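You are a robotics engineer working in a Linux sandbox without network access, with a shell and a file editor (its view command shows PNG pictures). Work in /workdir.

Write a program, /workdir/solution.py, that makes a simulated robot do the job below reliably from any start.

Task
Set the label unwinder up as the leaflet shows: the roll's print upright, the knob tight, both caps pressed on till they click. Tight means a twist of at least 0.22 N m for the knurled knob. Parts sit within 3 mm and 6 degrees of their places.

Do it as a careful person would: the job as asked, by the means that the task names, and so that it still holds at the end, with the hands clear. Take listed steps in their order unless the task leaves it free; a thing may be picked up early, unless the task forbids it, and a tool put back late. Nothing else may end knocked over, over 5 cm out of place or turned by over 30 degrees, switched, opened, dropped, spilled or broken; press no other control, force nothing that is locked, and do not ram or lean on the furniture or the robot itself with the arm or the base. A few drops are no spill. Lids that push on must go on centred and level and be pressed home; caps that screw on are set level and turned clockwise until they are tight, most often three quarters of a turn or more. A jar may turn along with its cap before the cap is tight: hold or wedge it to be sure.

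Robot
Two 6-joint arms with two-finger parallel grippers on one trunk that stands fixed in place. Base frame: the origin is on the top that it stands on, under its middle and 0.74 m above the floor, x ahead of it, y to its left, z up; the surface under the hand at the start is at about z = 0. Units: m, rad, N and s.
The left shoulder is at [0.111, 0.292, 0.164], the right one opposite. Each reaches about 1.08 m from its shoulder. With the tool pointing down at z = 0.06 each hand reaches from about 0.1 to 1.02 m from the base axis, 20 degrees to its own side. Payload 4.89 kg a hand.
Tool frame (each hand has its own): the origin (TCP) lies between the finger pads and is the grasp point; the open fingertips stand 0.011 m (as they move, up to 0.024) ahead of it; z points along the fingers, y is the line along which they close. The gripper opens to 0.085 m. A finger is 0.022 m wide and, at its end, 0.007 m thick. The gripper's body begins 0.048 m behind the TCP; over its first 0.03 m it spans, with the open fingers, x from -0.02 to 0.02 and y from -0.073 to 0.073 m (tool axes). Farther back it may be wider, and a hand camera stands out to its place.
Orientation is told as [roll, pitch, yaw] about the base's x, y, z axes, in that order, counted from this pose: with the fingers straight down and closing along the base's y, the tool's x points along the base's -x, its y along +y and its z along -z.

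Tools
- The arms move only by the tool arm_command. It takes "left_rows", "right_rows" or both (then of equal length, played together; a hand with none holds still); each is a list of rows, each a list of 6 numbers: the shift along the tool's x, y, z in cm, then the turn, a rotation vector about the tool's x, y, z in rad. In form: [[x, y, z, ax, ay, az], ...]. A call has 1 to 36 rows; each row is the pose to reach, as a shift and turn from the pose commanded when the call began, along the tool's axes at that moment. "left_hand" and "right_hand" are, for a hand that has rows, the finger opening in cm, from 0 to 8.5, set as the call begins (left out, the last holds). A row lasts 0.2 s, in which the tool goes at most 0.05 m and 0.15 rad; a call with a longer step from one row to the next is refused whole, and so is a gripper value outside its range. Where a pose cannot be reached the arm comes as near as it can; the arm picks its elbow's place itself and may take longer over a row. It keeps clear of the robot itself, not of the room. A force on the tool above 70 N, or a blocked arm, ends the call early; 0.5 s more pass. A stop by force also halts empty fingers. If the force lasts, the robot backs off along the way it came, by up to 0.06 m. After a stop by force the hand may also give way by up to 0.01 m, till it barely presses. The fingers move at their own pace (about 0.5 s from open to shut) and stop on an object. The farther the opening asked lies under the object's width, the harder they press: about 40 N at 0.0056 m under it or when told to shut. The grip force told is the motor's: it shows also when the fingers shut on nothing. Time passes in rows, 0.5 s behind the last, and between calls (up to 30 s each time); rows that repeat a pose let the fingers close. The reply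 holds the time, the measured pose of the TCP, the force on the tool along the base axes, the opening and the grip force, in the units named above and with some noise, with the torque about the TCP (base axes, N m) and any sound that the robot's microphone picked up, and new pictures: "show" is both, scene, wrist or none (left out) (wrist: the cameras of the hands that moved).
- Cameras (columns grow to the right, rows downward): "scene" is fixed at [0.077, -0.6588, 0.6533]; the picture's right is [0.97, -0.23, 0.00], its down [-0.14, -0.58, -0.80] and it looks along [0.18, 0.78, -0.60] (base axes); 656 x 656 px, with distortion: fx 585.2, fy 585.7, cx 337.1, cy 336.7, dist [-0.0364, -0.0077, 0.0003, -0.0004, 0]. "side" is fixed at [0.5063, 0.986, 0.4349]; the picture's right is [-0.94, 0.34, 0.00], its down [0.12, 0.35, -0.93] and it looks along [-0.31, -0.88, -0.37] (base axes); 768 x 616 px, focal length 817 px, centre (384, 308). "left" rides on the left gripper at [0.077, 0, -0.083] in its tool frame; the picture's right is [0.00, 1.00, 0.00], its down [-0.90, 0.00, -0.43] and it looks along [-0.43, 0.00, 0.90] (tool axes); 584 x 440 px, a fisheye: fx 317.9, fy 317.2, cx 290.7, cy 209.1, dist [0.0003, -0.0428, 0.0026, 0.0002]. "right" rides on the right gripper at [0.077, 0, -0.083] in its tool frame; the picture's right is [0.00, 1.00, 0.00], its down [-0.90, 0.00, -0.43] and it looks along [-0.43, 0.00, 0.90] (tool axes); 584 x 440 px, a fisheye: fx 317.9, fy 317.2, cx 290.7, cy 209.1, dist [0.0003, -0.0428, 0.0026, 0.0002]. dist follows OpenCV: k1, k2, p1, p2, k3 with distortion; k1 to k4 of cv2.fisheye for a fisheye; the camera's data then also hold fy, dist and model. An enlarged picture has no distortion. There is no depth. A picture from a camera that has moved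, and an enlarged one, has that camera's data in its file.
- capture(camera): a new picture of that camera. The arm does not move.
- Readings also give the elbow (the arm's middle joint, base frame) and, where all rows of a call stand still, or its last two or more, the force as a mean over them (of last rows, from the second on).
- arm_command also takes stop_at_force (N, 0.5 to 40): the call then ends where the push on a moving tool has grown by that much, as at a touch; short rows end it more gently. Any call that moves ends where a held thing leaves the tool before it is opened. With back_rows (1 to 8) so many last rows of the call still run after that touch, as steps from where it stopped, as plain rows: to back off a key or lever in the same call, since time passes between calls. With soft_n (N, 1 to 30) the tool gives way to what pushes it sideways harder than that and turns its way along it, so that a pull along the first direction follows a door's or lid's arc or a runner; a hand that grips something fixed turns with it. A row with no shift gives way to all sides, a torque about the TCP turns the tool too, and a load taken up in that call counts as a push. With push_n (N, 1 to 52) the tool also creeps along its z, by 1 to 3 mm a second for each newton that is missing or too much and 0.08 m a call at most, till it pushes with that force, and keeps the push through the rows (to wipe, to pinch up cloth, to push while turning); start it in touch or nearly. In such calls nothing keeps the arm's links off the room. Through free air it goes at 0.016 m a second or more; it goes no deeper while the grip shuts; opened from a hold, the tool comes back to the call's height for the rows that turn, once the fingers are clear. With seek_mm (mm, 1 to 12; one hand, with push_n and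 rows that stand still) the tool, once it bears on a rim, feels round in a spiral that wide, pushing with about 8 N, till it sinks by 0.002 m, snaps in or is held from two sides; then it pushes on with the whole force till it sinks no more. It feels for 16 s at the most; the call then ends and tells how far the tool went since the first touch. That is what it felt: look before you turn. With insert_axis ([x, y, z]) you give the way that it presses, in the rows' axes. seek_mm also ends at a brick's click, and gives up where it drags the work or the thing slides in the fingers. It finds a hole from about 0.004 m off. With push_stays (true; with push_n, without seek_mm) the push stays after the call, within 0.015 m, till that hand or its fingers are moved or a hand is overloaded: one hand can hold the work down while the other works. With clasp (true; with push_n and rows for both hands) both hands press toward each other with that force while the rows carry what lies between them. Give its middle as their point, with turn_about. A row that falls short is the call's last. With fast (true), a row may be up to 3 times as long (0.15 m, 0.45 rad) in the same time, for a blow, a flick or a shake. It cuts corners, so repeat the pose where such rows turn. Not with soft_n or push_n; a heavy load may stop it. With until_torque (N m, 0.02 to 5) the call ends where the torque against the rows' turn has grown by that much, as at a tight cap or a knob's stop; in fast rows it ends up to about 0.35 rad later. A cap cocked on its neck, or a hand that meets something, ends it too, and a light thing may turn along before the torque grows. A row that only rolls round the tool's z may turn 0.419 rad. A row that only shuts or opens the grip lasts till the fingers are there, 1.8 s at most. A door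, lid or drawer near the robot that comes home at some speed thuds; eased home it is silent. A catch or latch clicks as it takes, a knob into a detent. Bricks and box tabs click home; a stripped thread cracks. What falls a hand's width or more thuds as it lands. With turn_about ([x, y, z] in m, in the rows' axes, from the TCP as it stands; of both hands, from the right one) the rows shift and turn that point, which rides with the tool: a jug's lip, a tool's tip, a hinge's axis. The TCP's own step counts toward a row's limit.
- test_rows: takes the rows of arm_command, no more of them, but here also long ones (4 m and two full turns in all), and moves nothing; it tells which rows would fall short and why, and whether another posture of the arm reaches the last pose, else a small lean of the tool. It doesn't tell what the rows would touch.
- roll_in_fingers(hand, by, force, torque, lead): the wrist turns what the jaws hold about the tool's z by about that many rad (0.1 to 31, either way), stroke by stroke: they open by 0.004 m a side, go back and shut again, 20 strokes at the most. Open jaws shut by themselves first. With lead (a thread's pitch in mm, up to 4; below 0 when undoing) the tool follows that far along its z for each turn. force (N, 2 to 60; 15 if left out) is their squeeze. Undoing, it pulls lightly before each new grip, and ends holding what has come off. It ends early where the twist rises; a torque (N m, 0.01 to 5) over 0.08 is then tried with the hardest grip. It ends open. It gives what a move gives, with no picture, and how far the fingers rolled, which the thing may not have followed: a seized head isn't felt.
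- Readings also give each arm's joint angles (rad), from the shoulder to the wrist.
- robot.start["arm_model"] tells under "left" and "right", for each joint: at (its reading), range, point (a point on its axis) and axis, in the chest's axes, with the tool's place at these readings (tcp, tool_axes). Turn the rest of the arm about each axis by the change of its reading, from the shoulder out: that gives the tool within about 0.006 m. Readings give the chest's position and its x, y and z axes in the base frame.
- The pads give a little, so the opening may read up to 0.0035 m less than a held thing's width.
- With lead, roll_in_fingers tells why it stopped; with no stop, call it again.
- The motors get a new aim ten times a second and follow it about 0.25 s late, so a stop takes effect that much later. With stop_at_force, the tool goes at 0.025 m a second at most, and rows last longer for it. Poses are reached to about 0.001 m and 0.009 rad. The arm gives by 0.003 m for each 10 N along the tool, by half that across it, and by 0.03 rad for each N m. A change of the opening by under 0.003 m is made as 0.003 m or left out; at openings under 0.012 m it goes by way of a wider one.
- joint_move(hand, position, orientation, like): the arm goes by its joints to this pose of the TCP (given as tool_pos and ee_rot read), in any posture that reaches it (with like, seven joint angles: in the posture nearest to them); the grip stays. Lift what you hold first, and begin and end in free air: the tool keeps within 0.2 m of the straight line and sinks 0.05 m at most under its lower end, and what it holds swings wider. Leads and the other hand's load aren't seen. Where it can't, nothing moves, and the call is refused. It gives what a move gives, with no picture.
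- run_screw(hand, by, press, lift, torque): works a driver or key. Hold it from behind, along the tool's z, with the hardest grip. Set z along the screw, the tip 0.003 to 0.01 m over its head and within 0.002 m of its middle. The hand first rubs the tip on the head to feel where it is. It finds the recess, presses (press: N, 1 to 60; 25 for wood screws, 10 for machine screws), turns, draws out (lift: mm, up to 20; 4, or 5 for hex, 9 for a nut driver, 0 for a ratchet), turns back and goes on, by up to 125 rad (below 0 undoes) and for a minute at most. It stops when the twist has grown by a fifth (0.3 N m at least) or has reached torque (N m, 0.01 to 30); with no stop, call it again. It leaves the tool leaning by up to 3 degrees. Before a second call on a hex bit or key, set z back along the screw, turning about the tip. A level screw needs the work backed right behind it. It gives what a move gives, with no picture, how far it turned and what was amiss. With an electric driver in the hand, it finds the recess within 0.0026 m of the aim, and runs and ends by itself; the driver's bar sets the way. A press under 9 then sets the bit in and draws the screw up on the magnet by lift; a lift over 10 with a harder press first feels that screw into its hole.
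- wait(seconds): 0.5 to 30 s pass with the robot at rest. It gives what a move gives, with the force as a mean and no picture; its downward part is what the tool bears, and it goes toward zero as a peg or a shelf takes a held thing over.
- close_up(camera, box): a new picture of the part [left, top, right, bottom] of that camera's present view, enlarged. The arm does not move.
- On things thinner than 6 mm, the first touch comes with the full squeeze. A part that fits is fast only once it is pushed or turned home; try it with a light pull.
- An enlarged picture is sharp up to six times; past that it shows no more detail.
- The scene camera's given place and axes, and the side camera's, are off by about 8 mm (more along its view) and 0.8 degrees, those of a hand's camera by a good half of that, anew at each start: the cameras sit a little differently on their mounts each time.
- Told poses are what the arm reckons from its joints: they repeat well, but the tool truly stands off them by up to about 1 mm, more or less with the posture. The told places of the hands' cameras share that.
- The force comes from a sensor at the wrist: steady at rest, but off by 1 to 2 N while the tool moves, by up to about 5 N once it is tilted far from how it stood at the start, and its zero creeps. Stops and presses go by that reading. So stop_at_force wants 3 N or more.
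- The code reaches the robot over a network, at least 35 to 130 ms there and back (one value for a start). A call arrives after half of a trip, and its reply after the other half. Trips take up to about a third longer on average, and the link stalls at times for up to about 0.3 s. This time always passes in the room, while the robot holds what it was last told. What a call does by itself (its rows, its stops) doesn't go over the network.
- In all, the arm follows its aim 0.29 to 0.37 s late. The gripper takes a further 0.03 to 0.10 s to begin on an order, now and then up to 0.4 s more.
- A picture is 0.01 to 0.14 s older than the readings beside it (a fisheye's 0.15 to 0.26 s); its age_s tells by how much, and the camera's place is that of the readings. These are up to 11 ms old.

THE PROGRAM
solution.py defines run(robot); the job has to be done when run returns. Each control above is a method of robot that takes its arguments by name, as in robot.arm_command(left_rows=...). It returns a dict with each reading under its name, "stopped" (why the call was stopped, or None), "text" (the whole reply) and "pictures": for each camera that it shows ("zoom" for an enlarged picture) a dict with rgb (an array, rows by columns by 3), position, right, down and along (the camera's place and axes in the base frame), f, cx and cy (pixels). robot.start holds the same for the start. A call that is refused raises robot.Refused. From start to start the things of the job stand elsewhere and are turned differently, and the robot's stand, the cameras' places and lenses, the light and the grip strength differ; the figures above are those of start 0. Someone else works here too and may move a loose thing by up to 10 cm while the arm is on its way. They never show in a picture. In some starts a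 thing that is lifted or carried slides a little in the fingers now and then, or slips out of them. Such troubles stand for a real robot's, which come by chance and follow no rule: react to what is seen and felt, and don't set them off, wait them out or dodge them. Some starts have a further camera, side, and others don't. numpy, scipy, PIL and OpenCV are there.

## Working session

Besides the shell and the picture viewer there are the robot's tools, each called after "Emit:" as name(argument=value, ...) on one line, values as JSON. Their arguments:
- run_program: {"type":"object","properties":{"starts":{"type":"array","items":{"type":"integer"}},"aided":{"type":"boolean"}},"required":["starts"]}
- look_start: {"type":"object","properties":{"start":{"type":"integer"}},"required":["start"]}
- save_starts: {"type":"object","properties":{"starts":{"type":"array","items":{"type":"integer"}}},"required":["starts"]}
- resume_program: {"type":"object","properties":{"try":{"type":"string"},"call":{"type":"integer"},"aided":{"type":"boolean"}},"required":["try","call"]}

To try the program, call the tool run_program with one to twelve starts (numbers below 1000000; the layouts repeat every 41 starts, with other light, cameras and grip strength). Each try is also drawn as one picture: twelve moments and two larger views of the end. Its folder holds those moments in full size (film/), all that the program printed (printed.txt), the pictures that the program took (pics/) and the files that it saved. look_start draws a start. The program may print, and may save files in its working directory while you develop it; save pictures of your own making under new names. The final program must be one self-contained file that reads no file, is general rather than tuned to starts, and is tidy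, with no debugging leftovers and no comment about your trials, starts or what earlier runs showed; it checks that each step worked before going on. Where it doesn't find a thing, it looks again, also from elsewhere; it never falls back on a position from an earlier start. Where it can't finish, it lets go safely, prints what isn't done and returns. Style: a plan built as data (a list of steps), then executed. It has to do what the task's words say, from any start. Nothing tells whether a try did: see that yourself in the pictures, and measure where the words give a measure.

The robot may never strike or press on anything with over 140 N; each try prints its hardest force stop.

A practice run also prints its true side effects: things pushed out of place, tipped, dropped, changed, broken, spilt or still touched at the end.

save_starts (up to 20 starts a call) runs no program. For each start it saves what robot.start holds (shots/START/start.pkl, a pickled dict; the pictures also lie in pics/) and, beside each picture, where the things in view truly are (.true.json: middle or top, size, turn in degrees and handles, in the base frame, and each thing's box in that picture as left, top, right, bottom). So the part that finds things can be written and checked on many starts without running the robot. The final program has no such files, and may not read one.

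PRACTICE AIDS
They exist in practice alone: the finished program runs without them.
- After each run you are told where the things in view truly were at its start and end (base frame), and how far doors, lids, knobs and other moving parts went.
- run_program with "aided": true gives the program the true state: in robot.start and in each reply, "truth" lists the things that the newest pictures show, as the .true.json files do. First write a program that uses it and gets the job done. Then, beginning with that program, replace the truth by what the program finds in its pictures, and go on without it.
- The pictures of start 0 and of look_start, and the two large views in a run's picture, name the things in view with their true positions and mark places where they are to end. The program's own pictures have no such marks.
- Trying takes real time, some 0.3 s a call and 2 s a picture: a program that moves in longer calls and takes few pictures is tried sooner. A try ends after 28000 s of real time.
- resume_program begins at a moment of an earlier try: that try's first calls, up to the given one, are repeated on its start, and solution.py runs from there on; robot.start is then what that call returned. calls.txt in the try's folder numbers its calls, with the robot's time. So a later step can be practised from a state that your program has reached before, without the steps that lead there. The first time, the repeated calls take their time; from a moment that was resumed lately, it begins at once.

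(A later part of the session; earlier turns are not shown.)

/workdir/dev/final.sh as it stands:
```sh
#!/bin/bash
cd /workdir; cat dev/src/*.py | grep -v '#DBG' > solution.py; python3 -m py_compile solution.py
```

Emit:
run_program(starts=[649,654,659,669,674,679,684,686,689,694,667,699])

```text
start 649: the program ran to its end; ended at 747 s after 337 calls; force stops 0; side effects: none; picture: runs/055_start649/film.png
truly, at the start (base frame, m): hub flange middle [0.15, 0.291, 0.025], turned -84.0 degrees; basil label roll middle [0.403, 0.423, 0.023], turned -98.0 degrees; cover flange middle [0.169, 0.125, 0.009], turned 65.0 degrees; guide roller middle [0.402, -0.222, 0.025], turned -30.0 degrees; guide roller middle [0.495, -0.242, 0.025], turned 88.0 degrees; peel plate middle [0.328, -0.18, 0.036], turned -70.0 degrees; knurled knob middle [0.315, 0.326, 0.009], turned 25.0 degrees; retaining cap middle [0.233, -0.116, 0.008], turned 174.0 degrees; retaining cap middle [0.401, -0.295, 0.008], turned -172.0 degrees; leaflet middle [0.573, 0.107, 0.133], turned -99.0 degrees; plate stand middle [0.328, -0.18, 0.008], turned -70.0 degrees
truly, at the end (base frame, m): hub flange middle [0.336, 0.12, 0.041], turned -98.0 degrees; basil label roll middle [0.336, 0.12, 0.042], turned -114.0 degrees; cover flange middle [0.336, 0.12, 0.075], turned 49.0 degrees; guide roller middle [0.376, 0.025, 0.041], turned -65.0 degrees; guide roller middle [0.3, -0.005, 0.041], turned 162.0 degrees; peel plate middle [0.335, -0.057, 0.04], turned 180.0 degrees; knurled knob middle [0.335, 0.12, 0.092], turned 0.0 degrees; retaining cap middle [0.3, -0.005, 0.075], turned 174.0 degrees; retaining cap middle [0.375, 0.025, 0.075], turned -144.0 degrees
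[124]    STUDY label roll 4 [0.3323 0.407  0.0231] [-0.0031 -0.0016  0.2791] 0.91
[135] Mishap: the right arm was stopped on its way: stopped in row 6 (right hand): the held thing left the too
[161]    STUDY label roll 4 [0.3283 0.4112 0.023 ] [ 0.0029 -0.0038 -1.036 ] 0.84
[333] The label unwinder is set up.

start 654: the program ran to its end; ended at 579 s after 269 calls; force stops 0; side effects: none; picture: runs/055_start654/film.png
truly, at the start (base frame, m): hub flange middle [0.116, 0.225, 0.025], turned 55.0 degrees; basil label roll middle [0.331, 0.286, 0.023], turned 171.0 degrees; cover flange middle [0.396, 0.166, 0.009], turned 75.0 degrees; guide roller middle [0.182, -0.282, 0.025], turned -175.0 degrees; guide roller middle [0.132, -0.012, 0.025], turned -40.0 degrees; peel plate middle [0.339, -0.252, 0.036], turned -92.0 degrees; knurled knob middle [0.244, 0.406, 0.009], turned 125.0 degrees; retaining cap middle [0.026, -0.161, 0.008], turned 2.0 degrees; retaining cap middle [0.203, -0.195, 0.008], turned -110.0 degrees; leaflet middle [0.571, 0.011, 0.133], turned -90.0 degrees; plate stand middle [0.339, -0.252, 0.008], turned -92.0 degrees
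truly, at the end (base frame, m): hub flange middle [0.285, 0.071, 0.041], turned 40.0 degrees; basil label roll middle [0.285, 0.07, 0.042], turned 172.0 degrees; cover flange middle [0.285, 0.071, 0.075], turned 75.0 degrees; guide roller middle [0.325, -0.025, 0.041], turned -159.0 degrees; guide roller middle [0.25, -0.054, 0.041], turned -99.0 degrees; peel plate middle [0.285, -0.107, 0.04], turned 0.0 degrees; knurled knob middle [0.285, 0.07, 0.092], turned 85.0 degrees; retaining cap middle [0.325, -0.025, 0.075], turned 17.0 degrees; retaining cap middle [0.25, -0.055, 0.075], turned -93.0 degrees
[265] The label unwinder is set up.

start 659: the program ran to its end; ended at 748 s after 344 calls; force stops 0; side effects: none; picture: runs/055_start659/film.png
truly, at the start (base frame, m): hub flange middle [0.114, 0.272, 0.025], turned 178.0 degrees; basil label roll middle [0.199, 0.145, 0.023], turned -116.0 degrees; cover flange middle [0.331, 0.222, 0.009], turned -96.0 degrees; guide roller middle [0.272, -0.151, 0.025], turned 51.0 degrees; guide roller middle [0.313, -0.284, 0.025], turned -3.0 degrees; peel plate middle [0.398, -0.215, 0.036], turned -69.0 degrees; knurled knob middle [0.287, 0.421, 0.009], turned -72.0 degrees; retaining cap middle [0.215, -0.258, 0.008], turned -23.0 degrees; retaining cap middle [0.208, -0.106, 0.008], turned -122.0 degrees; leaflet middle [0.611, 0.127, 0.133], turned -93.0 degrees; plate stand middle [0.398, -0.215, 0.008], turned -69.0 degrees
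truly, at the end (base frame, m): hub flange middle [0.335, 0.07, 0.041], turned 160.0 degrees; basil label roll middle [0.335, 0.069, 0.042], turned -117.0 degrees; cover flange middle [0.335, 0.07, 0.075], turned -96.0 degrees; guide roller middle [0.375, -0.026, 0.041], turned -10.0 degrees; guide roller middle [0.3, -0.055, 0.041], turned 57.0 degrees; peel plate middle [0.335, -0.107, 0.04], turned 0.0 degrees; knurled knob middle [0.335, 0.07, 0.092], turned -121.0 degrees; retaining cap middle [0.375, -0.025, 0.075], turned 7.0 degrees; retaining cap middle [0.3, -0.055, 0.075], turned -122.0 degrees
[85] Mishap: the right arm was stopped on its way: stopped in row 12 (right hand): the held thing left the too
[115]    STUDY hub flange 4 [0.2984 0.1896 0.0119] [ 0.1599 -0.1361  0.0198] 0.69
[255]    STUDY blue roller 4 [ 0.3475 -0.2017  0.0253] [0.0001 0.0009 0.0103] 0.79
[340] The label unwinder is set up.

start 669: the program ran to its end; ended at 683 s after 303 calls; force stops 0; side effects: none; picture: runs/055_start669/film.png
truly, at the start (base frame, m): hub flange middle [0.322, 0.254, 0.025], turned -68.0 degrees; basil label roll middle [0.102, 0.261, 0.023], turned 100.0 degrees; cover flange middle [0.387, 0.416, 0.009], turned 101.0 degrees; guide roller middle [0.47, -0.145, 0.025], turned -169.0 degrees; guide roller middle [0.174, -0.04, 0.025], turned 171.0 degrees; peel plate middle [0.285, -0.242, 0.036], turned -76.0 degrees; knurled knob middle [0.279, 0.354, 0.009], turned 172.0 degrees; retaining cap middle [0.137, 0.141, 0.008], turned 99.0 degrees; retaining cap middle [0.409, -0.043, 0.008], turned -77.0 degrees; leaflet middle [0.545, 0.118, 0.133], turned -87.0 degrees; plate stand middle [0.285, -0.242, 0.008], turned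 -76.0 degrees
truly, at the end (base frame, m): hub flange middle [0.285, 0.071, 0.041], turned -66.0 degrees; basil label roll middle [0.284, 0.07, 0.042], turned 88.0 degrees; cover flange middle [0.285, 0.071, 0.075], turned 101.0 degrees; guide roller middle [0.325, -0.024, 0.041], turned 71.0 degrees; guide roller middle [0.249, -0.055, 0.041], turned 66.0 degrees; peel plate middle [0.285, -0.107, 0.04], turned -180.0 degrees; knurled knob middle [0.285, 0.07, 0.092], turned 119.0 degrees; retaining cap middle [0.325, -0.025, 0.075], turned 119.0 degrees; retaining cap middle [0.25, -0.055, 0.075], turned -47.0 degrees
[106] Mishap: the right arm was stopped on its way: stopped in row 6 (right hand): the held thing left the too
[132]    STUDY label roll 4 [0.1458 0.2312 0.0233] [-0.0036 -0.0021  0.3107] 0.89
[299] The label unwinder is set up.

start 674: the program ran to its end; ended at 688 s after 306 calls; force stops 0; side effects: none; picture: runs/055_start674/film.png
truly, at the start (base frame, m): hub flange middle [0.14, 0.09, 0.025], turned -120.0 degrees; basil label roll middle [0.313, 0.432, 0.023], turned -165.0 degrees; cover flange middle [0.398, 0.267, 0.009], turned -103.0 degrees; guide roller middle [0.296, -0.141, 0.025], turned -87.0 degrees; guide roller middle [0.386, -0.005, 0.025], turned -137.0 degrees; peel plate middle [0.309, -0.233, 0.036], turned -106.0 degrees; knurled knob middle [0.12, 0.285, 0.009], turned 111.0 degrees; retaining cap middle [0.405, 0.151, 0.008], turned -156.0 degrees; retaining cap middle [0.397, -0.113, 0.008], turned -57.0 degrees; leaflet middle [0.576, 0.073, 0.133], turned -91.0 degrees; plate stand middle [0.309, -0.233, 0.008], turned -106.0 degrees
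truly, at the end (base frame, m): hub flange middle [0.285, 0.12, 0.041], turned -75.0 degrees; basil label roll middle [0.284, 0.12, 0.042], turned -180.0 degrees; cover flange middle [0.285, 0.121, 0.075], turned -103.0 degrees; guide roller middle [0.325, 0.025, 0.041], turned -87.0 degrees; guide roller middle [0.25, -0.005, 0.041], turned -46.0 degrees; peel plate middle [0.285, -0.057, 0.04], turned -180.0 degrees; knurled knob middle [0.285, 0.12, 0.092], turned 65.0 degrees; retaining cap middle [0.25, -0.005, 0.075], turned -94.0 degrees; retaining cap middle [0.325, 0.025, 0.075], turned 19.0 degrees
[104]    STUDY hub flange 4 [0.0793 0.1305 0.0019] [-0.001  -0.0011  0.0761] 0.73
[302] The label unwinder is set up.

start 679: the program ran to its end; ended at 684 s after 342 calls; force stops 0; side effects: none; picture: runs/055_start679/film.png
truly, at the start (base frame, m): hub flange middle [0.101, 0.118, 0.025], turned -33.0 degrees; basil label roll middle [0.182, 0.395, 0.023], turned 98.0 degrees; cover flange middle [0.412, 0.31, 0.009], turned -165.0 degrees; guide roller middle [0.255, -0.187, 0.025], turned 141.0 degrees; guide roller middle [0.169, -0.031, 0.025], turned -121.0 degrees; peel plate middle [0.327, -0.196, 0.036], turned -91.0 degrees; knurled knob middle [0.235, 0.317, 0.009], turned 142.0 degrees; retaining cap middle [0.11, -0.048, 0.008], turned -71.0 degrees; retaining cap middle [0.091, -0.169, 0.008], turned 69.0 degrees; leaflet middle [0.57, -0.055, 0.133], turned -90.0 degrees; plate stand middle [0.327, -0.196, 0.008], turned -91.0 degrees; thumb nut middle [0.385, -0.465, 0.009], turned -90.0 degrees; thick roller middle [0.26, -0.392, 0.03], turned -90.0 degrees; thinnest roller middle [0.26, -0.45, 0.03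], turned -90.0 degrees; thumb nut middle [0.385, -0.545, 0.009], turned -90.0 degrees; roller rack middle [0.26, -0.48, 0.017], turned -90.0 degrees
truly, at the end (base frame, m): hub flange middle [0.286, 0.07, 0.041], turned 160.0 degrees; basil label roll middle [0.285, 0.069, 0.042], turned -6.0 degrees; cover flange middle [0.285, 0.069, 0.075], turned -165.0 degrees; guide roller middle [0.325, -0.026, 0.041], turned 81.0 degrees; guide roller middle [0.249, -0.055, 0.041], turned 164.0 degrees; peel plate middle [0.285, -0.107, 0.04], turned 180.0 degrees; knurled knob middle [0.285, 0.07, 0.092], turned 94.0 degrees; retaining cap middle [0.25, -0.055, 0.075], turned -130.0 degrees; retaining cap middle [0.325, -0.025, 0.075], turned 84.0 degrees
[105]    STUDY hub flange 4 [0.0998 0.0663 0.0022] [-0.0021 -0.001   0.0746] 0.63
[338] The label unwinder is set up.

start 684: the program ran to its end; ended at 1779 s after 798 calls; force stops 0; side effects: none; picture: runs/055_start684/film.png
truly, at the start (base frame, m): hub flange middle [0.139, 0.048, 0.025], turned 91.0 degrees; basil label roll middle [0.172, 0.302, 0.023], turned -112.0 degrees; cover flange middle [0.33, 0.297, 0.009], turned 105.0 degrees; guide roller middle [0.246, -0.118, 0.025], turned 23.0 degrees; guide roller middle [0.394, -0.25, 0.025], turned -112.0 degrees; peel plate middle [0.444, -0.12, 0.036], turned -103.0 degrees; knurled knob middle [0.447, 0.289, 0.009], turned -173.0 degrees; retaining cap middle [0.293, -0.27, 0.008], turned 110.0 degrees; retaining cap middle [0.33, -0.116, 0.008], turned -66.0 degrees; leaflet middle [0.611, 0.062, 0.133], turned -89.0 degrees; plate stand middle [0.444, -0.12, 0.008], turned -103.0 degrees
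truly, at the end (base frame, m): hub flange middle [0.335, 0.12, 0.041], turned 151.0 degrees; basil label roll middle [0.334, 0.12, 0.042], turned -127.0 degrees; cover flange middle [0.335, 0.12, 0.075], turned 104.0 degrees; guide roller middle [0.376, 0.025, 0.041], turned -77.0 degrees; guide roller middle [0.3, -0.006, 0.041], turned 20.0 degrees; peel plate middle [0.335, -0.057, 0.04], turned 0.0 degrees; knurled knob middle [0.335, 0.12, 0.092], turned 159.0 degrees; retaining cap middle [0.375, 0.025, 0.075], turned 118.0 degrees; retaining cap middle [0.3, -0.005, 0.075], turned -76.0 degrees
[192] Mishap: the right arm was stopped on its way: stopped in row 17 (right hand): the held thing left the to
[222]    STUDY white roller 4 [ 0.3248 -0.1152  0.0135] [0.0052 1.5613 2.9428] 0.61
[228]    PINCH white roller right [ 0.326  -0.1094  0.0252  1.372   0.5   ] 0.05 0.05
[259]    STUDY white roller 4 [ 0.3312 -0.2136  0.014 ] [0.0034 1.5686 2.9366] 0.65
[304]    STUDY white roller 4 [ 0.3952 -0.2171  0.0256] [0.0013 0.0003 0.0161] 0.72
[317] Mishap: the right arm was stopped on its way: stopped in row 7 (right hand): the held thing left the too
[343]    STUDY white roller 4 [ 0.3741 -0.1014  0.0131] [-0.0102  1.5532  0.4201] 0.63
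[374]    STUDY white roller 4 [ 0.3743 -0.1016  0.0132] [0.0138 1.5845 3.5625] 0.61
[410]    STUDY white roller 4 [ 0.3738 -0.1013  0.013 ] [0.0044 1.5632 3.5611] 0.62
[442]    STUDY white roller 4 [ 0.3737 -0.1014  0.0127] [0.0096 1.5568 3.5589] 0.65
[447]    PINCH white roller left [ 0.3738 -0.0997  0.024  -1.6772 -0.15  ] 0.0563 0.0551
[478]    STUDY white roller 4 [ 0.3615 -0.218   0.0133] [0.0668 1.5649 3.5629] 0.68
[490] Mishap: the left arm was stopped on its way: stopped in row 6 (left hand): the held thing left the tool;
[516]    STUDY white roller 4 [ 0.3069 -0.2472  0.0134] [0.0065 1.5727 0.6488] 0.66
[533] Mishap: the right arm was stopped on its way: stopped in row 6 (right hand): the held thing left the too
[559]    STUDY white roller 4 [ 0.3446 -0.2178  0.0136] [-0.0057  1.571   0.6505] 0.62
[602]    STUDY white roller 4 [ 0.3592 -0.2146  0.0133] [-0.0019  1.5722  0.2688] 0.64
[650]    STUDY white roller 4 [ 0.3022 -0.2126  0.0254] [-0.0072  0.0053  0.0111] 0.66
[683] Mishap: the left arm was stopped on its way: stopped in row 11 (left hand): the held thing left the tool
[713]    STUDY blue roller 4 [ 0.3573 -0.0259  0.0313] [0.0246 1.1889 4.901 ] 0.67
[794] The label unwinder is set up.

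start 686: the program ran to its end; ended at 566 s after 273 calls; force stops 0; side effects: none; picture: runs/055_start686/film.png
truly, at the start (base frame, m): hub flange middle [0.216, 0.216, 0.025], turned -84.0 degrees; basil label roll middle [0.357, 0.391, 0.023], turned -20.0 degrees; cover flange middle [0.362, 0.22, 0.009], turned 112.0 degrees; guide roller middle [0.402, 0.087, 0.025], turned -17.0 degrees; guide roller middle [0.282, -0.334, 0.025], turned -168.0 degrees; peel plate middle [0.321, -0.239, 0.036], turned -108.0 degrees; knurled knob middle [0.072, 0.126, 0.009], turned -58.0 degrees; retaining cap middle [0.247, -0.182, 0.008], turned 39.0 degrees; retaining cap middle [0.4, -0.063, 0.008], turned -177.0 degrees; leaflet middle [0.575, 0.126, 0.133], turned -89.0 degrees; plate stand middle [0.321, -0.239, 0.008], turned -108.0 degrees
truly, at the end (base frame, m): hub flange middle [0.285, 0.07, 0.041], turned -98.0 degrees; basil label roll middle [0.285, 0.071, 0.042], turned -19.0 degrees; cover flange middle [0.285, 0.071, 0.075], turned 112.0 degrees; guide roller middle [0.325, -0.026, 0.041], turned -47.0 degrees; guide roller middle [0.25, -0.055, 0.041], turned 177.0 degrees; peel plate middle [0.285, -0.107, 0.04], turned 0.0 degrees; knurled knob middle [0.285, 0.07, 0.092], turned -51.0 degrees; retaining cap middle [0.25, -0.055, 0.075], turned 55.0 degrees; retaining cap middle [0.325, -0.025, 0.075], turned 138.0 degrees
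[269] The label unwinder is set up.

start 689: the program ran to its end; ended at 653 s after 295 calls; force stops 0; side effects: none; picture: runs/055_start689/film.png
truly, at the start (base frame, m): hub flange middle [0.27, 0.342, 0.025], turned -151.0 degrees; basil label roll middle [0.141, 0.164, 0.023], turned 8.0 degrees; cover flange middle [0.429, 0.277, 0.009], turned 125.0 degrees; guide roller middle [0.301, -0.159, 0.025], turned -6.0 degrees; guide roller middle [0.214, -0.249, 0.025], turned -117.0 degrees; peel plate middle [0.431, -0.168, 0.036], turned -92.0 degrees; knurled knob middle [0.229, 0.221, 0.009], turned 139.0 degrees; retaining cap middle [0.357, -0.158, 0.008], turned -47.0 degrees; retaining cap middle [0.274, -0.216, 0.008], turned 169.0 degrees; plate stand middle [0.431, -0.168, 0.008], turned -92.0 degrees; leaflet middle [0.624, 0.085, 0.133], turned -90.0 degrees
truly, at the end (base frame, m): hub flange middle [0.335, 0.12, 0.041], turned -166.0 degrees; basil label roll middle [0.335, 0.119, 0.042], turned 20.0 degrees; cover flange middle [0.335, 0.12, 0.075], turned 125.0 degrees; guide roller middle [0.375, 0.025, 0.041], turned 98.0 degrees; guide roller middle [0.3, -0.006, 0.041], turned -87.0 degrees; peel plate middle [0.335, -0.057, 0.04], turned 180.0 degrees; knurled knob middle [0.335, 0.12, 0.092], turned 36.0 degrees; retaining cap middle [0.3, -0.005, 0.075], turned -17.0 degrees; retaining cap middle [0.375, 0.025, 0.075], turned -147.0 degrees
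[124]    STUDY label roll 4 [0.1554 0.2202 0.0232] [-0.0048 -0.0047  0.2869] 0.76
[291] The label unwinder is set up.

start 694: the program ran to its end; ended at 666 s after 305 calls; force stops 0; side effects: none; picture: runs/055_start694/film.png
truly, at the start (base frame, m): hub flange middle [0.105, 0.272, 0.025], turned -126.0 degrees; basil label roll middle [0.191, 0.14, 0.023], turned 34.0 degrees; cover flange middle [0.366, 0.311, 0.009], turned -109.0 degrees; guide roller middle [0.566, -0.191, 0.025], turned 25.0 degrees; guide roller middle [0.157, -0.216, 0.025], turned -48.0 degrees; peel plate middle [0.356, -0.204, 0.036], turned -103.0 degrees; knurled knob middle [0.482, 0.195, 0.009], turned -24.0 degrees; retaining cap middle [0.457, 0.0, 0.008], turned 118.0 degrees; retaining cap middle [0.425, -0.237, 0.008], turned -72.0 degrees; leaflet middle [0.624, 0.085, 0.133], turned -90.0 degrees; plate stand middle [0.356, -0.204, 0.008], turned -103.0 degrees
truly, at the end (base frame, m): hub flange middle [0.335, 0.121, 0.041], turned -144.0 degrees; basil label roll middle [0.335, 0.121, 0.042], turned 20.0 degrees; cover flange middle [0.335, 0.12, 0.075], turned -109.0 degrees; guide roller middle [0.375, 0.025, 0.041], turned 64.0 degrees; guide roller middle [0.3, -0.006, 0.041], turned -78.0 degrees; peel plate middle [0.335, -0.057, 0.04], turned 180.0 degrees; knurled knob middle [0.335, 0.12, 0.092], turned -20.0 degrees; retaining cap middle [0.375, 0.025, 0.075], turned 178.0 degrees; retaining cap middle [0.3, -0.005, 0.075], turned -29.0 degrees
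[217]    STUDY blue roller 4 [ 0.627  -0.2267  0.0252] [-0.0008  0.0017  0.0026] 0.85
[301] The label unwinder is set up.

start 667: the program ran to its end; ended at 576 s after 264 calls; force stops 0; side effects: none; picture: runs/055_start667/film.png
truly, at the start (base frame, m): hub flange middle [0.146, 0.258, 0.025], turned 147.0 degrees; basil label roll middle [0.337, 0.221, 0.023], turned -105.0 degrees; cover flange middle [0.403, 0.361, 0.009], turned 164.0 degrees; guide roller middle [0.043, -0.077, 0.025], turned 172.0 degrees; guide roller middle [0.129, -0.069, 0.025], turned 32.0 degrees; peel plate middle [0.376, -0.189, 0.036], turned -119.0 degrees; knurled knob middle [0.262, 0.361, 0.009], turned -130.0 degrees; retaining cap middle [0.412, -0.082, 0.008], turned -51.0 degrees; retaining cap middle [0.279, -0.179, 0.008], turned -140.0 degrees; leaflet middle [0.56, 0.067, 0.133], turned -88.0 degrees; plate stand middle [0.376, -0.189, 0.008], turned -119.0 degrees
truly, at the end (base frame, m): hub flange middle [0.285, 0.07, 0.041], turned 132.0 degrees; basil label roll middle [0.285, 0.071, 0.042], turned -104.0 degrees; cover flange middle [0.285, 0.071, 0.075], turned 164.0 degrees; guide roller middle [0.325, -0.024, 0.041], turned 52.0 degrees; guide roller middle [0.25, -0.055, 0.041], turned 107.0 degrees; peel plate middle [0.285, -0.107, 0.04], turned -180.0 degrees; knurled knob middle [0.285, 0.07, 0.092], turned 28.0 degrees; retaining cap middle [0.325, -0.025, 0.075], turned -6.0 degrees; retaining cap middle [0.25, -0.055, 0.075], turned 176.0 degrees
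[260] The label unwinder is set up.

start 699: the program ran to its end; ended at 596 s after 268 calls; force stops 0; side effects: none; picture: runs/055_start699/film.png
truly, at the start (base frame, m): hub flange middle [0.136, 0.043, 0.025], turned 170.0 degrees; basil label roll middle [0.219, 0.259, 0.023], turned -48.0 degrees; cover flange middle [0.568, 0.384, 0.009], turned -36.0 degrees; guide roller middle [0.283, -0.134, 0.025], turned -5.0 degrees; guide roller middle [0.358, -0.165, 0.025], turned 85.0 degrees; peel plate middle [0.449, -0.189, 0.036], turned -98.0 degrees; knurled knob middle [0.323, 0.326, 0.009], turned -65.0 degrees; retaining cap middle [0.443, -0.068, 0.008], turned 102.0 degrees; retaining cap middle [0.467, 0.02, 0.008], turned -24.0 degrees; leaflet middle [0.609, 0.053, 0.133], turned -87.0 degrees; plate stand middle [0.449, -0.189, 0.008], turned -98.0 degrees
truly, at the end (base frame, m): hub flange middle [0.335, 0.12, 0.041], turned 51.0 degrees; basil label roll middle [0.336, 0.12, 0.042], turned -61.0 degrees; cover flange middle [0.336, 0.12, 0.075], turned -81.0 degrees; guide roller middle [0.375, 0.024, 0.041], turned 9.0 degrees; guide roller middle [0.3, -0.005, 0.041], turned 40.0 degrees; peel plate middle [0.335, -0.057, 0.04], turned 0.0 degrees; knurled knob middle [0.335, 0.12, 0.092], turned -123.0 degrees; retaining cap middle [0.375, 0.025, 0.075], turned 72.0 degrees; retaining cap middle [0.3, -0.005, 0.075], turned -88.0 degrees
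[264] The label unwinder is set up.
```

```bash
cd /workdir/dev && ./final.sh && python3 lint.py; awk 'length>120 {print FILENAME": "FNR}' ../solution.py; grep -n "open(\|pickle\|DBG\|truth" ../solution.py; cp ../solution.py final_v10.py; cp -r src src_v10; md5sum ../solution.py; diff final_v9.py final_v10.py
```

```text
5650d9a0c1c3c6170a06e91e3107bbe2  ../solution.py
645,651c645,655
<     starts = [kind.resting(point + kind.foot * UP, tilt, yaw)
<               for tilt in tilts for yaw in (YAWS[:1] if kind.round and np.sin(tilt) < 0.1 else YAWS)]
<     freedom = [0.01, 0.01, 0.006, 0.2, 0.2, 0.2]
<     reaches = [0.014, 0.01] * kind.flanged + [0.007, 0.005, 0.003, 0.002]
<     fits = sorted((fit(kind.shape, views, start, freedom, reaches) for start in starts), key=lambda entry: -entry[2])
<     fits = [fit(kind.shape, views, place, freedom, [0.003, 0.002, 0.001, 0.0007, 0.0005]) for place, _, _ in fits[:12]]
<     place, _, met = max(fits, key=lambda entry: entry[2])
---
>     turns = [(tilt, yaw) for tilt in tilts for yaw in (YAWS[:1] if kind.round and np.sin(tilt) < 0.1 else YAWS)]
>     freedom, fits = [0.01, 0.01, 0.006, 0.2, 0.2, 0.2], []
>     coarse, fine = [0.014, 0.01] * kind.flanged + [0.007, 0.005, 0.003, 0.002], [0.003, 0.002, 0.001, 0.0007, 0.0005]
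>     for _ in range(3):
>         rough = [fit(kind.shape, views, kind.resting(point + kind.foot * UP, *turn), freedom, coarse) for turn in turns]
>         rough.sort(key=lambda entry: -entry[2])
>         fits += [fit(kind.shape, views, place, freedom, fine) for place, _, _ in rough[:12]]
>         place, _, met = max(fits, key=lambda entry: entry[2])
>         if met > 0.5:
>             break
>         point = np.r_[kind.middle(place)[:2], point[2]]     # a poor fit is begun afresh where it ended
1248,1251c1252,1257
<         if met > 0.4:
<             part.kind = kind
<             self.put(part, kind.settled(place, point[2]))
<         return met > 0.4
---
>         known = [other.kind.middle(other.place) for other in self.parts if other.place is not None]
>         if met < 0.4 or any(norm(middle - kind.middle(place)) < 0.01 for middle in known):
>             return False
>         part.kind = kind
>         self.put(part, kind.settled(place, point[2]))
>         return True
1807c1813
<     home = shifted(arm.pose, -to_go * UP)
---
>     home = np.r_[step.place(arm)[:2], arm.pose[2] - to_go]      # on the spindle's axis
1811c1817
<         arm.move(np.r_[home[:3] + to_go * UP, arm.pose[3], home[4]])
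---
>         arm.move(np.r_[home + to_go * UP, arm.pose[3], 0])
```

Emit:
run_program(starts=[700,701,702,703,704,705,706,707,708,709,710,711])

```text
start 700: the program ran to its end; ended at 604 s after 269 calls; force stops 0; side effects: none; picture: runs/056_start700/film.png
truly, at the start (base frame, m): hub flange middle [0.114, 0.272, 0.025], turned 178.0 degrees; basil label roll middle [0.199, 0.145, 0.023], turned -116.0 degrees; cover flange middle [0.331, 0.222, 0.009], turned -96.0 degrees; guide roller middle [0.272, -0.151, 0.025], turned 51.0 degrees; guide roller middle [0.313, -0.284, 0.025], turned -3.0 degrees; peel plate middle [0.398, -0.215, 0.036], turned -69.0 degrees; knurled knob middle [0.287, 0.422, 0.009], turned -72.0 degrees; retaining cap middle [0.215, -0.258, 0.008], turned -23.0 degrees; retaining cap middle [0.208, -0.106, 0.008], turned -122.0 degrees; leaflet middle [0.611, 0.127, 0.133], turned -93.0 degrees; plate stand middle [0.398, -0.215, 0.008], turned -69.0 degrees
truly, at the end (base frame, m): hub flange middle [0.335, 0.07, 0.041], turned 163.0 degrees; basil label roll middle [0.334, 0.07, 0.042], turned -116.0 degrees; cover flange middle [0.335, 0.069, 0.075], turned -96.0 degrees; guide roller middle [0.375, -0.026, 0.041], turned 111.0 degrees; guide roller middle [0.3, -0.056, 0.041], turned 72.0 degrees; peel plate middle [0.335, -0.107, 0.04], turned 0.0 degrees; knurled knob middle [0.335, 0.07, 0.092], turned 100.0 degrees; retaining cap middle [0.375, -0.025, 0.075], turned 8.0 degrees; retaining cap middle [0.3, -0.055, 0.075], turned -121.0 degrees
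The label unwinder is set up.

start 701: the program ran to its end; ended at 666 s after 301 calls; force stops 0; side effects: none; picture: runs/056_start701/film.png
truly, at the start (base frame, m): hub flange middle [0.205, 0.367, 0.025], turned 165.0 degrees; basil label roll middle [0.185, 0.523, 0.023], turned 22.0 degrees; cover flange middle [0.438, 0.365, 0.009], turned -99.0 degrees; guide roller middle [0.377, -0.059, 0.025], turned 9.0 degrees; guide roller middle [0.203, 0.14, 0.025], turned 90.0 degrees; peel plate middle [0.446, -0.046, 0.036], turned -121.0 degrees; knurled knob middle [0.318, 0.452, 0.009], turned -11.0 degrees; retaining cap middle [0.54, -0.084, 0.008], turned 30.0 degrees; retaining cap middle [0.366, -0.11, 0.008], turned -101.0 degrees; plate stand middle [0.446, -0.046, 0.008], turned -121.0 degrees; leaflet middle [0.625, 0.239, 0.133], turned -90.0 degrees; thick roller middle [0.31, -0.242, 0.03], turned -90.0 degrees
truly, at the end (base frame, m): hub flange middle [0.335, 0.22, 0.041], turned 159.0 degrees; basil label roll middle [0.335, 0.219, 0.042], turned -173.0 degrees; cover flange middle [0.335, 0.219, 0.075], turned -129.0 degrees; guide roller middle [0.375, 0.125, 0.041], turned 9.0 degrees; guide roller middle [0.3, 0.095, 0.041], turned 45.0 degrees; peel plate middle [0.335, 0.043, 0.04], turned 0.0 degrees; knurled knob middle [0.335, 0.22, 0.092], turned 128.0 degrees; retaining cap middle [0.375, 0.125, 0.075], turned 30.0 degrees; retaining cap middle [0.3, 0.095, 0.075], turned -132.0 degrees
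The label unwinder is set up.

start 702: the program ran to its end; ended at 600 s after 270 calls; force stops 0; side effects: none; picture: runs/056_start702/film.png
truly, at the start (base frame, m): hub flange middle [0.085, 0.164, 0.025], turned 69.0 degrees; basil label roll middle [0.469, 0.421, 0.023], turned -81.0 degrees; cover flange middle [0.275, 0.233, 0.009], turned -173.0 degrees; guide roller middle [0.328, -0.202, 0.025], turned 152.0 degrees; guide roller middle [0.204, -0.235, 0.025], turned 76.0 degrees; peel plate middle [0.409, -0.187, 0.036], turned -72.0 degrees; knurled knob middle [0.431, -0.031, 0.009], turned 136.0 degrees; retaining cap middle [0.286, -0.27, 0.008], turned -81.0 degrees; retaining cap middle [0.148, -0.025, 0.008], turned -130.0 degrees; leaflet middle [0.58, 0.123, 0.133], turned -89.0 degrees; plate stand middle [0.409, -0.187, 0.008], turned -72.0 degrees
truly, at the end (base frame, m): hub flange middle [0.285, 0.07, 0.041], turned 55.0 degrees; basil label roll middle [0.285, 0.071, 0.042], turned -95.0 degrees; cover flange middle [0.285, 0.07, 0.075], turned 125.0 degrees; guide roller middle [0.325, -0.026, 0.041], turned 151.0 degrees; guide roller middle [0.25, -0.055, 0.041], turned 45.0 degrees; peel plate middle [0.285, -0.107, 0.04], turned 0.0 degrees; knurled knob middle [0.285, 0.07, 0.092], turned 124.0 degrees; retaining cap middle [0.25, -0.055, 0.075], turned -81.0 degrees; retaining cap middle [0.325, -0.025, 0.075], turned -26.0 degrees
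The label unwinder is set up.

start 703: the program ran to its end; ended at 4753 s after 1919 calls; force stops 0; side effects: none; picture: runs/056_start703/film.png
truly, at the start (base frame, m): hub flange middle [0.141, -0.074, 0.025], turned -52.0 degrees; basil label roll middle [0.113, 0.151, 0.023], turned -137.0 degrees; cover flange middle [0.282, 0.227, 0.009], turned -68.0 degrees; guide roller middle [0.395, 0.082, 0.025], turned 151.0 degrees; guide roller middle [0.18, 0.049, 0.025], turned -22.0 degrees; peel plate middle [0.288, -0.193, 0.036], turned -106.0 degrees; knurled knob middle [0.388, 0.227, 0.009], turned -121.0 degrees; retaining cap middle [0.187, -0.196, 0.008], turned -56.0 degrees; retaining cap middle [0.423, -0.062, 0.008], turned 11.0 degrees; leaflet middle [0.565, 0.084, 0.133], turned -86.0 degrees; plate stand middle [0.288, -0.193, 0.008], turned -106.0 degrees
truly, at the end (base frame, m): hub flange middle [0.285, 0.071, 0.041], turned -97.0 degrees; basil label roll middle [0.285, 0.07, 0.042], turned -150.0 degrees; cover flange middle [0.285, 0.07, 0.075], turned -68.0 degrees; guide roller middle [0.325, -0.024, 0.041], turned -86.0 degrees; guide roller middle [0.25, -0.056, 0.041], turned 24.0 degrees; peel plate middle [0.285, -0.107, 0.04], turned 180.0 degrees; knurled knob middle [0.285, 0.07, 0.092], turned -147.0 degrees; retaining cap middle [0.325, -0.025, 0.075], turned -40.0 degrees; retaining cap middle [0.25, -0.055, 0.075], turned 40.0 degrees
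Mishap: the right arm was stopped on its way: stopped in row 10 (right hand): the held thing left the tool; the commanded pose is now the measured one.
Mishap: something is in the way under the blue roller.
Mishap: the right arm was stopped on its way: stopped in row 6 (right hand): the held thing left the tool; the commanded pose is now the measured one.
Mishap: the left arm was stopped on its way: stopped in row 12 (left hand): the held thing left the tool; the commanded pose is now the measured one.
Mishap: the fingers do not get round the peel plate.
Mishap: the fingers do not get round the peel plate.
Mishap: the fingers do not get round the peel plate.
Mishap: the left arm was stopped on its way: stopped in row 18 (left hand): the held thing left the tool; the commanded pose is now the measured one.
The label unwinder is set up.

start 704: the program ran to its end; ended at 593 s after 269 calls; force stops 0; side effects: none; picture: runs/056_start704/film.png
truly, at the start (base frame, m): hub flange middle [0.142, 0.149, 0.025], turned 124.0 degrees; basil label roll middle [0.465, 0.335, 0.023], turned 92.0 degrees; cover flange middle [0.454, 0.138, 0.009], turned -170.0 degrees; guide roller middle [0.136, 0.039, 0.025], turned 34.0 degrees; guide roller middle [0.081, -0.215, 0.025], turned -108.0 degrees; peel plate middle [0.291, -0.216, 0.036], turned -128.0 degrees; knurled knob middle [0.294, 0.351, 0.009], turned -127.0 degrees; retaining cap middle [0.213, 0.006, 0.008], turned -127.0 degrees; retaining cap middle [0.485, 0.025, 0.008], turned 73.0 degrees; leaflet middle [0.624, 0.085, 0.133], turned -90.0 degrees; plate stand middle [0.291, -0.216, 0.008], turned -128.0 degrees
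truly, at the end (base frame, m): hub flange middle [0.335, 0.12, 0.041], turned 108.0 degrees; basil label roll middle [0.335, 0.12, 0.042], turned 91.0 degrees; cover flange middle [0.335, 0.119, 0.075], turned -110.0 degrees; guide roller middle [0.375, 0.026, 0.041], turned -177.0 degrees; guide roller middle [0.3, -0.005, 0.041], turned -139.0 degrees; peel plate middle [0.335, -0.057, 0.04], turned 0.0 degrees; knurled knob middle [0.335, 0.12, 0.092], turned -170.0 degrees; retaining cap middle [0.3, -0.005, 0.075], turned -157.0 degrees; retaining cap middle [0.375, 0.025, 0.075], turned 29.0 degrees
The label unwinder is set up.

start 705: the program ran to its end; ended at 1774 s after 826 calls; force stops 0; side effects: none; picture: runs/056_start705/film.png
truly, at the start (base frame, m): hub flange middle [0.184, 0.615, 0.025], turned -120.0 degrees; basil label roll middle [0.126, 0.755, 0.023], turned 0.0 degrees; cover flange middle [0.195, 0.426, 0.009], turned 170.0 degrees; guide roller middle [0.115, 0.281, 0.025], turned 150.0 degrees; guide roller middle [0.22, 0.227, 0.025], turned 82.0 degrees; peel plate middle [0.312, 0.183, 0.036], turned -76.0 degrees; knurled knob middle [0.414, 0.794, 0.009], turned 167.0 degrees; retaining cap middle [0.447, 0.429, 0.008], turned 73.0 degrees; retaining cap middle [0.444, 0.301, 0.008], turned 166.0 degrees; thick roller middle [0.31, 0.058, 0.03], turned -90.0 degrees; thinnest roller middle [0.31, 0.0, 0.03], turned -90.0 degrees; thickest roller middle [0.31, -0.058, 0.03], turned -90.0 degrees; thumb nut middle [0.435, -0.015, 0.009], turned -90.0 degrees; roller rack middle [0.31, -0.03, 0.017], turned -90.0 degrees; thin roller middle [0.31, -0.116, 0.03], turned -90.0 degrees; thumb nut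 middle [0.435, -0.095, 0.009], turned -90.0 degrees
truly, at the end (base frame, m): hub flange middle [0.335, 0.52, 0.041], turned -138.0 degrees; basil label roll middle [0.335, 0.52, 0.042], turned -61.0 degrees; cover flange middle [0.335, 0.52, 0.075], turned 93.0 degrees; guide roller middle [0.115, 0.281, 0.025], turned 150.0 degrees; guide roller middle [0.22, 0.227, 0.025], turned 82.0 degrees; peel plate middle [0.312, 0.183, 0.036], turned -76.0 degrees; knurled knob middle [0.375, 0.541, 0.028], turned -133.0 degrees; retaining cap middle [0.447, 0.429, 0.008], turned 73.0 degrees; retaining cap middle [0.444, 0.301, 0.008], turned 166.0 degrees
Mishap: the left arm was stopped on its way: stopped in row 10 (left hand): the held thing left the tool; the commanded pose is now the measured one.
Mishap: the knob is not to be seen.
Mishap: the knob is not to be seen.
Mishap: the knob is not to be seen.
Mishap: the knob is not to be seen.
Mishap: the knob is not to be seen.
Mishap: the knob is not to be seen.
Mishap: the knob is not to be seen.
Stopped: the knob could not be fitted. Not done: knob, white roller, blue roller, white roller's cap, blue roller's cap, peel plate.

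start 706: the program ran to its end; ended at 564 s after 263 calls; force stops 0; side effects: none; picture: runs/056_start706/film.png
truly, at the start (base frame, m): hub flange middle [0.413, 0.434, 0.025], turned -21.0 degrees; basil label roll middle [0.208, 0.304, 0.023], turned -114.0 degrees; cover flange middle [0.384, 0.277, 0.009], turned -106.0 degrees; guide roller middle [0.209, 0.067, 0.025], turned -135.0 degrees; guide roller middle [0.31, -0.141, 0.025], turned -69.0 degrees; peel plate middle [0.469, -0.162, 0.036], turned -98.0 degrees; knurled knob middle [0.29, 0.41, 0.009], turned 102.0 degrees; retaining cap middle [0.364, -0.237, 0.008], turned 21.0 degrees; retaining cap middle [0.399, -0.13, 0.008], turned 160.0 degrees; leaflet middle [0.618, 0.078, 0.133], turned -88.0 degrees; plate stand middle [0.469, -0.162, 0.008], turned -98.0 degrees
truly, at the end (base frame, m): hub flange middle [0.335, 0.12, 0.041], turned -21.0 degrees; basil label roll middle [0.335, 0.12, 0.042], turned -129.0 degrees; cover flange middle [0.336, 0.12, 0.075], turned -106.0 degrees; guide roller middle [0.375, 0.025, 0.041], turned 135.0 degrees; guide roller middle [0.3, -0.005, 0.041], turned -28.0 degrees; peel plate middle [0.335, -0.057, 0.04], turned 180.0 degrees; knurled knob middle [0.335, 0.12, 0.092], turned 63.0 degrees; retaining cap middle [0.3, -0.005, 0.075], turned 52.0 degrees; retaining cap middle [0.375, 0.025, 0.075], turned -79.0 degrees
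The label unwinder is set up.

start 707: the program ran to its end; ended at 709 s after 328 calls; force stops 0; side effects: none; picture: runs/056_start707/film.png
truly, at the start (base frame, m): hub flange middle [0.133, -0.09, 0.025], turned 102.0 degrees; basil label roll middle [0.163, 0.196, 0.023], turned -91.0 degrees; cover flange middle [0.363, 0.282, 0.009], turned -146.0 degrees; guide roller middle [0.407, -0.163, 0.025], turned -16.0 degrees; guide roller middle [0.103, -0.187, 0.025], turned 52.0 degrees; peel plate middle [0.333, -0.204, 0.036], turned -101.0 degrees; knurled knob middle [0.202, 0.395, 0.009], turned -155.0 degrees; retaining cap middle [0.195, -0.188, 0.008], turned -155.0 degrees; retaining cap middle [0.411, 0.056, 0.008], turned -100.0 degrees; leaflet middle [0.556, 0.051, 0.133], turned -90.0 degrees; plate stand middle [0.333, -0.204, 0.008], turned -101.0 degrees
truly, at the end (base frame, m): hub flange middle [0.285, 0.07, 0.041], turned 78.0 degrees; basil label roll middle [0.285, 0.071, 0.042], turned -106.0 degrees; cover flange middle [0.285, 0.07, 0.075], turned -145.0 degrees; guide roller middle [0.325, -0.026, 0.041], turned -61.0 degrees; guide roller middle [0.25, -0.056, 0.041], turned 22.0 degrees; peel plate middle [0.285, -0.107, 0.04], turned 0.0 degrees; knurled knob middle [0.285, 0.07, 0.092], turned 104.0 degrees; retaining cap middle [0.325, -0.025, 0.075], turned -141.0 degrees; retaining cap middle [0.25, -0.055, 0.075], turned -176.0 degrees
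The label unwinder is set up.

start 708: the program ran to its end; ended at 570 s after 264 calls; force stops 0; side effects: none; picture: runs/056_start708/film.png
truly, at the start (base frame, m): hub flange middle [0.147, 0.258, 0.025], turned 147.0 degrees; basil label roll middle [0.337, 0.221, 0.023], turned -105.0 degrees; cover flange middle [0.403, 0.361, 0.009], turned 164.0 degrees; guide roller middle [0.043, -0.077, 0.025], turned 172.0 degrees; guide roller middle [0.129, -0.069, 0.025], turned 32.0 degrees; peel plate middle [0.376, -0.189, 0.036], turned -119.0 degrees; knurled knob middle [0.262, 0.361, 0.009], turned -130.0 degrees; retaining cap middle [0.412, -0.083, 0.008], turned -51.0 degrees; retaining cap middle [0.279, -0.18, 0.008], turned -140.0 degrees; leaflet middle [0.56, 0.067, 0.133], turned -88.0 degrees; plate stand middle [0.376, -0.189, 0.008], turned -119.0 degrees
truly, at the end (base frame, m): hub flange middle [0.285, 0.07, 0.041], turned 132.0 degrees; basil label roll middle [0.286, 0.071, 0.042], turned -104.0 degrees; cover flange middle [0.285, 0.07, 0.075], turned 164.0 degrees; guide roller middle [0.325, -0.025, 0.041], turned 51.0 degrees; guide roller middle [0.25, -0.055, 0.041], turned 108.0 degrees; peel plate middle [0.285, -0.107, 0.04], turned 180.0 degrees; knurled knob middle [0.285, 0.07, 0.092], turned -170.0 degrees; retaining cap middle [0.325, -0.025, 0.075], turned -6.0 degrees; retaining cap middle [0.25, -0.055, 0.075], turned 175.0 degrees
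The label unwinder is set up.

start 709: the program ran to its end; ended at 829 s after 371 calls; force stops 0; side effects: none; picture: runs/056_start709/film.png
truly, at the start (base frame, m): hub flange middle [0.243, 0.264, 0.025], turned -82.0 degrees; basil label roll middle [0.067, 0.17, 0.023], turned -30.0 degrees; cover flange middle [0.298, 0.414, 0.009], turned -166.0 degrees; guide roller middle [0.181, -0.062, 0.025], turned -1.0 degrees; guide roller middle [0.202, -0.257, 0.025], turned -169.0 degrees; peel plate middle [0.412, -0.263, 0.036], turned -78.0 degrees; knurled knob middle [0.096, 0.075, 0.009], turned -77.0 degrees; retaining cap middle [0.077, 0.001, 0.008], turned 104.0 degrees; retaining cap middle [0.231, -0.202, 0.008], turned 12.0 degrees; leaflet middle [0.528, 0.034, 0.133], turned -79.0 degrees; plate stand middle [0.412, -0.263, 0.008], turned -78.0 degrees
truly, at the end (base frame, m): hub flange middle [0.285, 0.07, 0.041], turned -97.0 degrees; basil label roll middle [0.284, 0.071, 0.042], turned -60.0 degrees; cover flange middle [0.285, 0.07, 0.075], turned 179.0 degrees; guide roller middle [0.325, -0.026, 0.041], turned -46.0 degrees; guide roller middle [0.25, -0.056, 0.041], turned -124.0 degrees; peel plate middle [0.284, -0.107, 0.04], turned 0.0 degrees; knurled knob middle [0.285, 0.07, 0.092], turned -173.0 degrees; retaining cap middle [0.325, -0.025, 0.075], turned -85.0 degrees; retaining cap middle [0.25, -0.055, 0.075], turned 27.0 degrees
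The label unwinder is set up.

start 710: the program ran to its end; ended at 665 s after 296 calls; force stops 0; side effects: none; picture: runs/056_start710/film.png
truly, at the start (base frame, m): hub flange middle [0.322, 0.254, 0.025], turned -68.0 degrees; basil label roll middle [0.102, 0.261, 0.023], turned 100.0 degrees; cover flange middle [0.387, 0.416, 0.009], turned 101.0 degrees; guide roller middle [0.47, -0.145, 0.025], turned -169.0 degrees; guide roller middle [0.174, -0.04, 0.025], turned 171.0 degrees; peel plate middle [0.285, -0.242, 0.036], turned -76.0 degrees; knurled knob middle [0.279, 0.354, 0.009], turned 172.0 degrees; retaining cap middle [0.137, 0.141, 0.008], turned 99.0 degrees; retaining cap middle [0.409, -0.043, 0.008], turned -77.0 degrees; leaflet middle [0.545, 0.118, 0.133], turned -87.0 degrees; plate stand middle [0.285, -0.242, 0.008], turned -76.0 degrees
truly, at the end (base frame, m): hub flange middle [0.285, 0.07, 0.041], turned -68.0 degrees; basil label roll middle [0.286, 0.07, 0.042], turned 72.0 degrees; cover flange middle [0.285, 0.07, 0.075], turned 101.0 degrees; guide roller middle [0.325, -0.024, 0.041], turned 71.0 degrees; guide roller middle [0.25, -0.055, 0.041], turned 66.0 degrees; peel plate middle [0.285, -0.107, 0.04], turned 180.0 degrees; knurled knob middle [0.285, 0.07, 0.092], turned 131.0 degrees; retaining cap middle [0.325, -0.025, 0.075], turned 115.0 degrees; retaining cap middle [0.25, -0.055, 0.075], turned -47.0 degrees
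The label unwinder is set up.

start 711: the program ran to its end; ended at 603 s after 264 calls; force stops 0; side effects: none; picture: runs/056_start711/film.png
truly, at the start (base frame, m): hub flange middle [0.144, 0.031, 0.025], turned -67.0 degrees; basil label roll middle [0.111, 0.186, 0.023], turned 13.0 degrees; cover flange middle [0.352, 0.309, 0.009], turned 64.0 degrees; guide roller middle [0.186, -0.168, 0.025], turned -33.0 degrees; guide roller middle [0.336, -0.149, 0.025], turned -117.0 degrees; peel plate middle [0.446, -0.21, 0.036], turned -81.0 degrees; knurled knob middle [0.203, 0.152, 0.009], turned -104.0 degrees; retaining cap middle [0.4, -0.117, 0.008], turned 55.0 degrees; retaining cap middle [0.339, -0.22, 0.008], turned 176.0 degrees; plate stand middle [0.446, -0.21, 0.008], turned -81.0 degrees; leaflet middle [0.559, 0.104, 0.133], turned -91.0 degrees; thumb nut middle [0.435, -0.415, 0.009], turned -90.0 degrees; thick roller middle [0.31, -0.342, 0.03], turned -90.0 degrees; thinnest roller middle [0.31, -0.4, 0.03], turned -90.0 degrees; thumb nut middle [0.435, -0.495, 0.009], turned -90.0 degrees; roller rack middle [0.31, -0.43, 0.017], turned -90.0 degrees
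truly, at the end (base frame, m): hub flange middle [0.335, 0.12, 0.041], turned 174.0 degrees; basil label roll middle [0.335, 0.121, 0.042], turned -1.0 degrees; cover flange middle [0.336, 0.12, 0.075], turned 64.0 degrees; guide roller middle [0.376, 0.025, 0.041], turned -122.0 degrees; guide roller middle [0.3, -0.005, 0.041], turned -72.0 degrees; peel plate middle [0.335, -0.057, 0.04], turned 0.0 degrees; knurled knob middle [0.335, 0.12, 0.092], turned 96.0 degrees; retaining cap middle [0.375, 0.025, 0.075], turned 40.0 degrees; retaining cap middle [0.3, -0.005, 0.075], turned -152.0 degrees
The label unwinder is set up.
```

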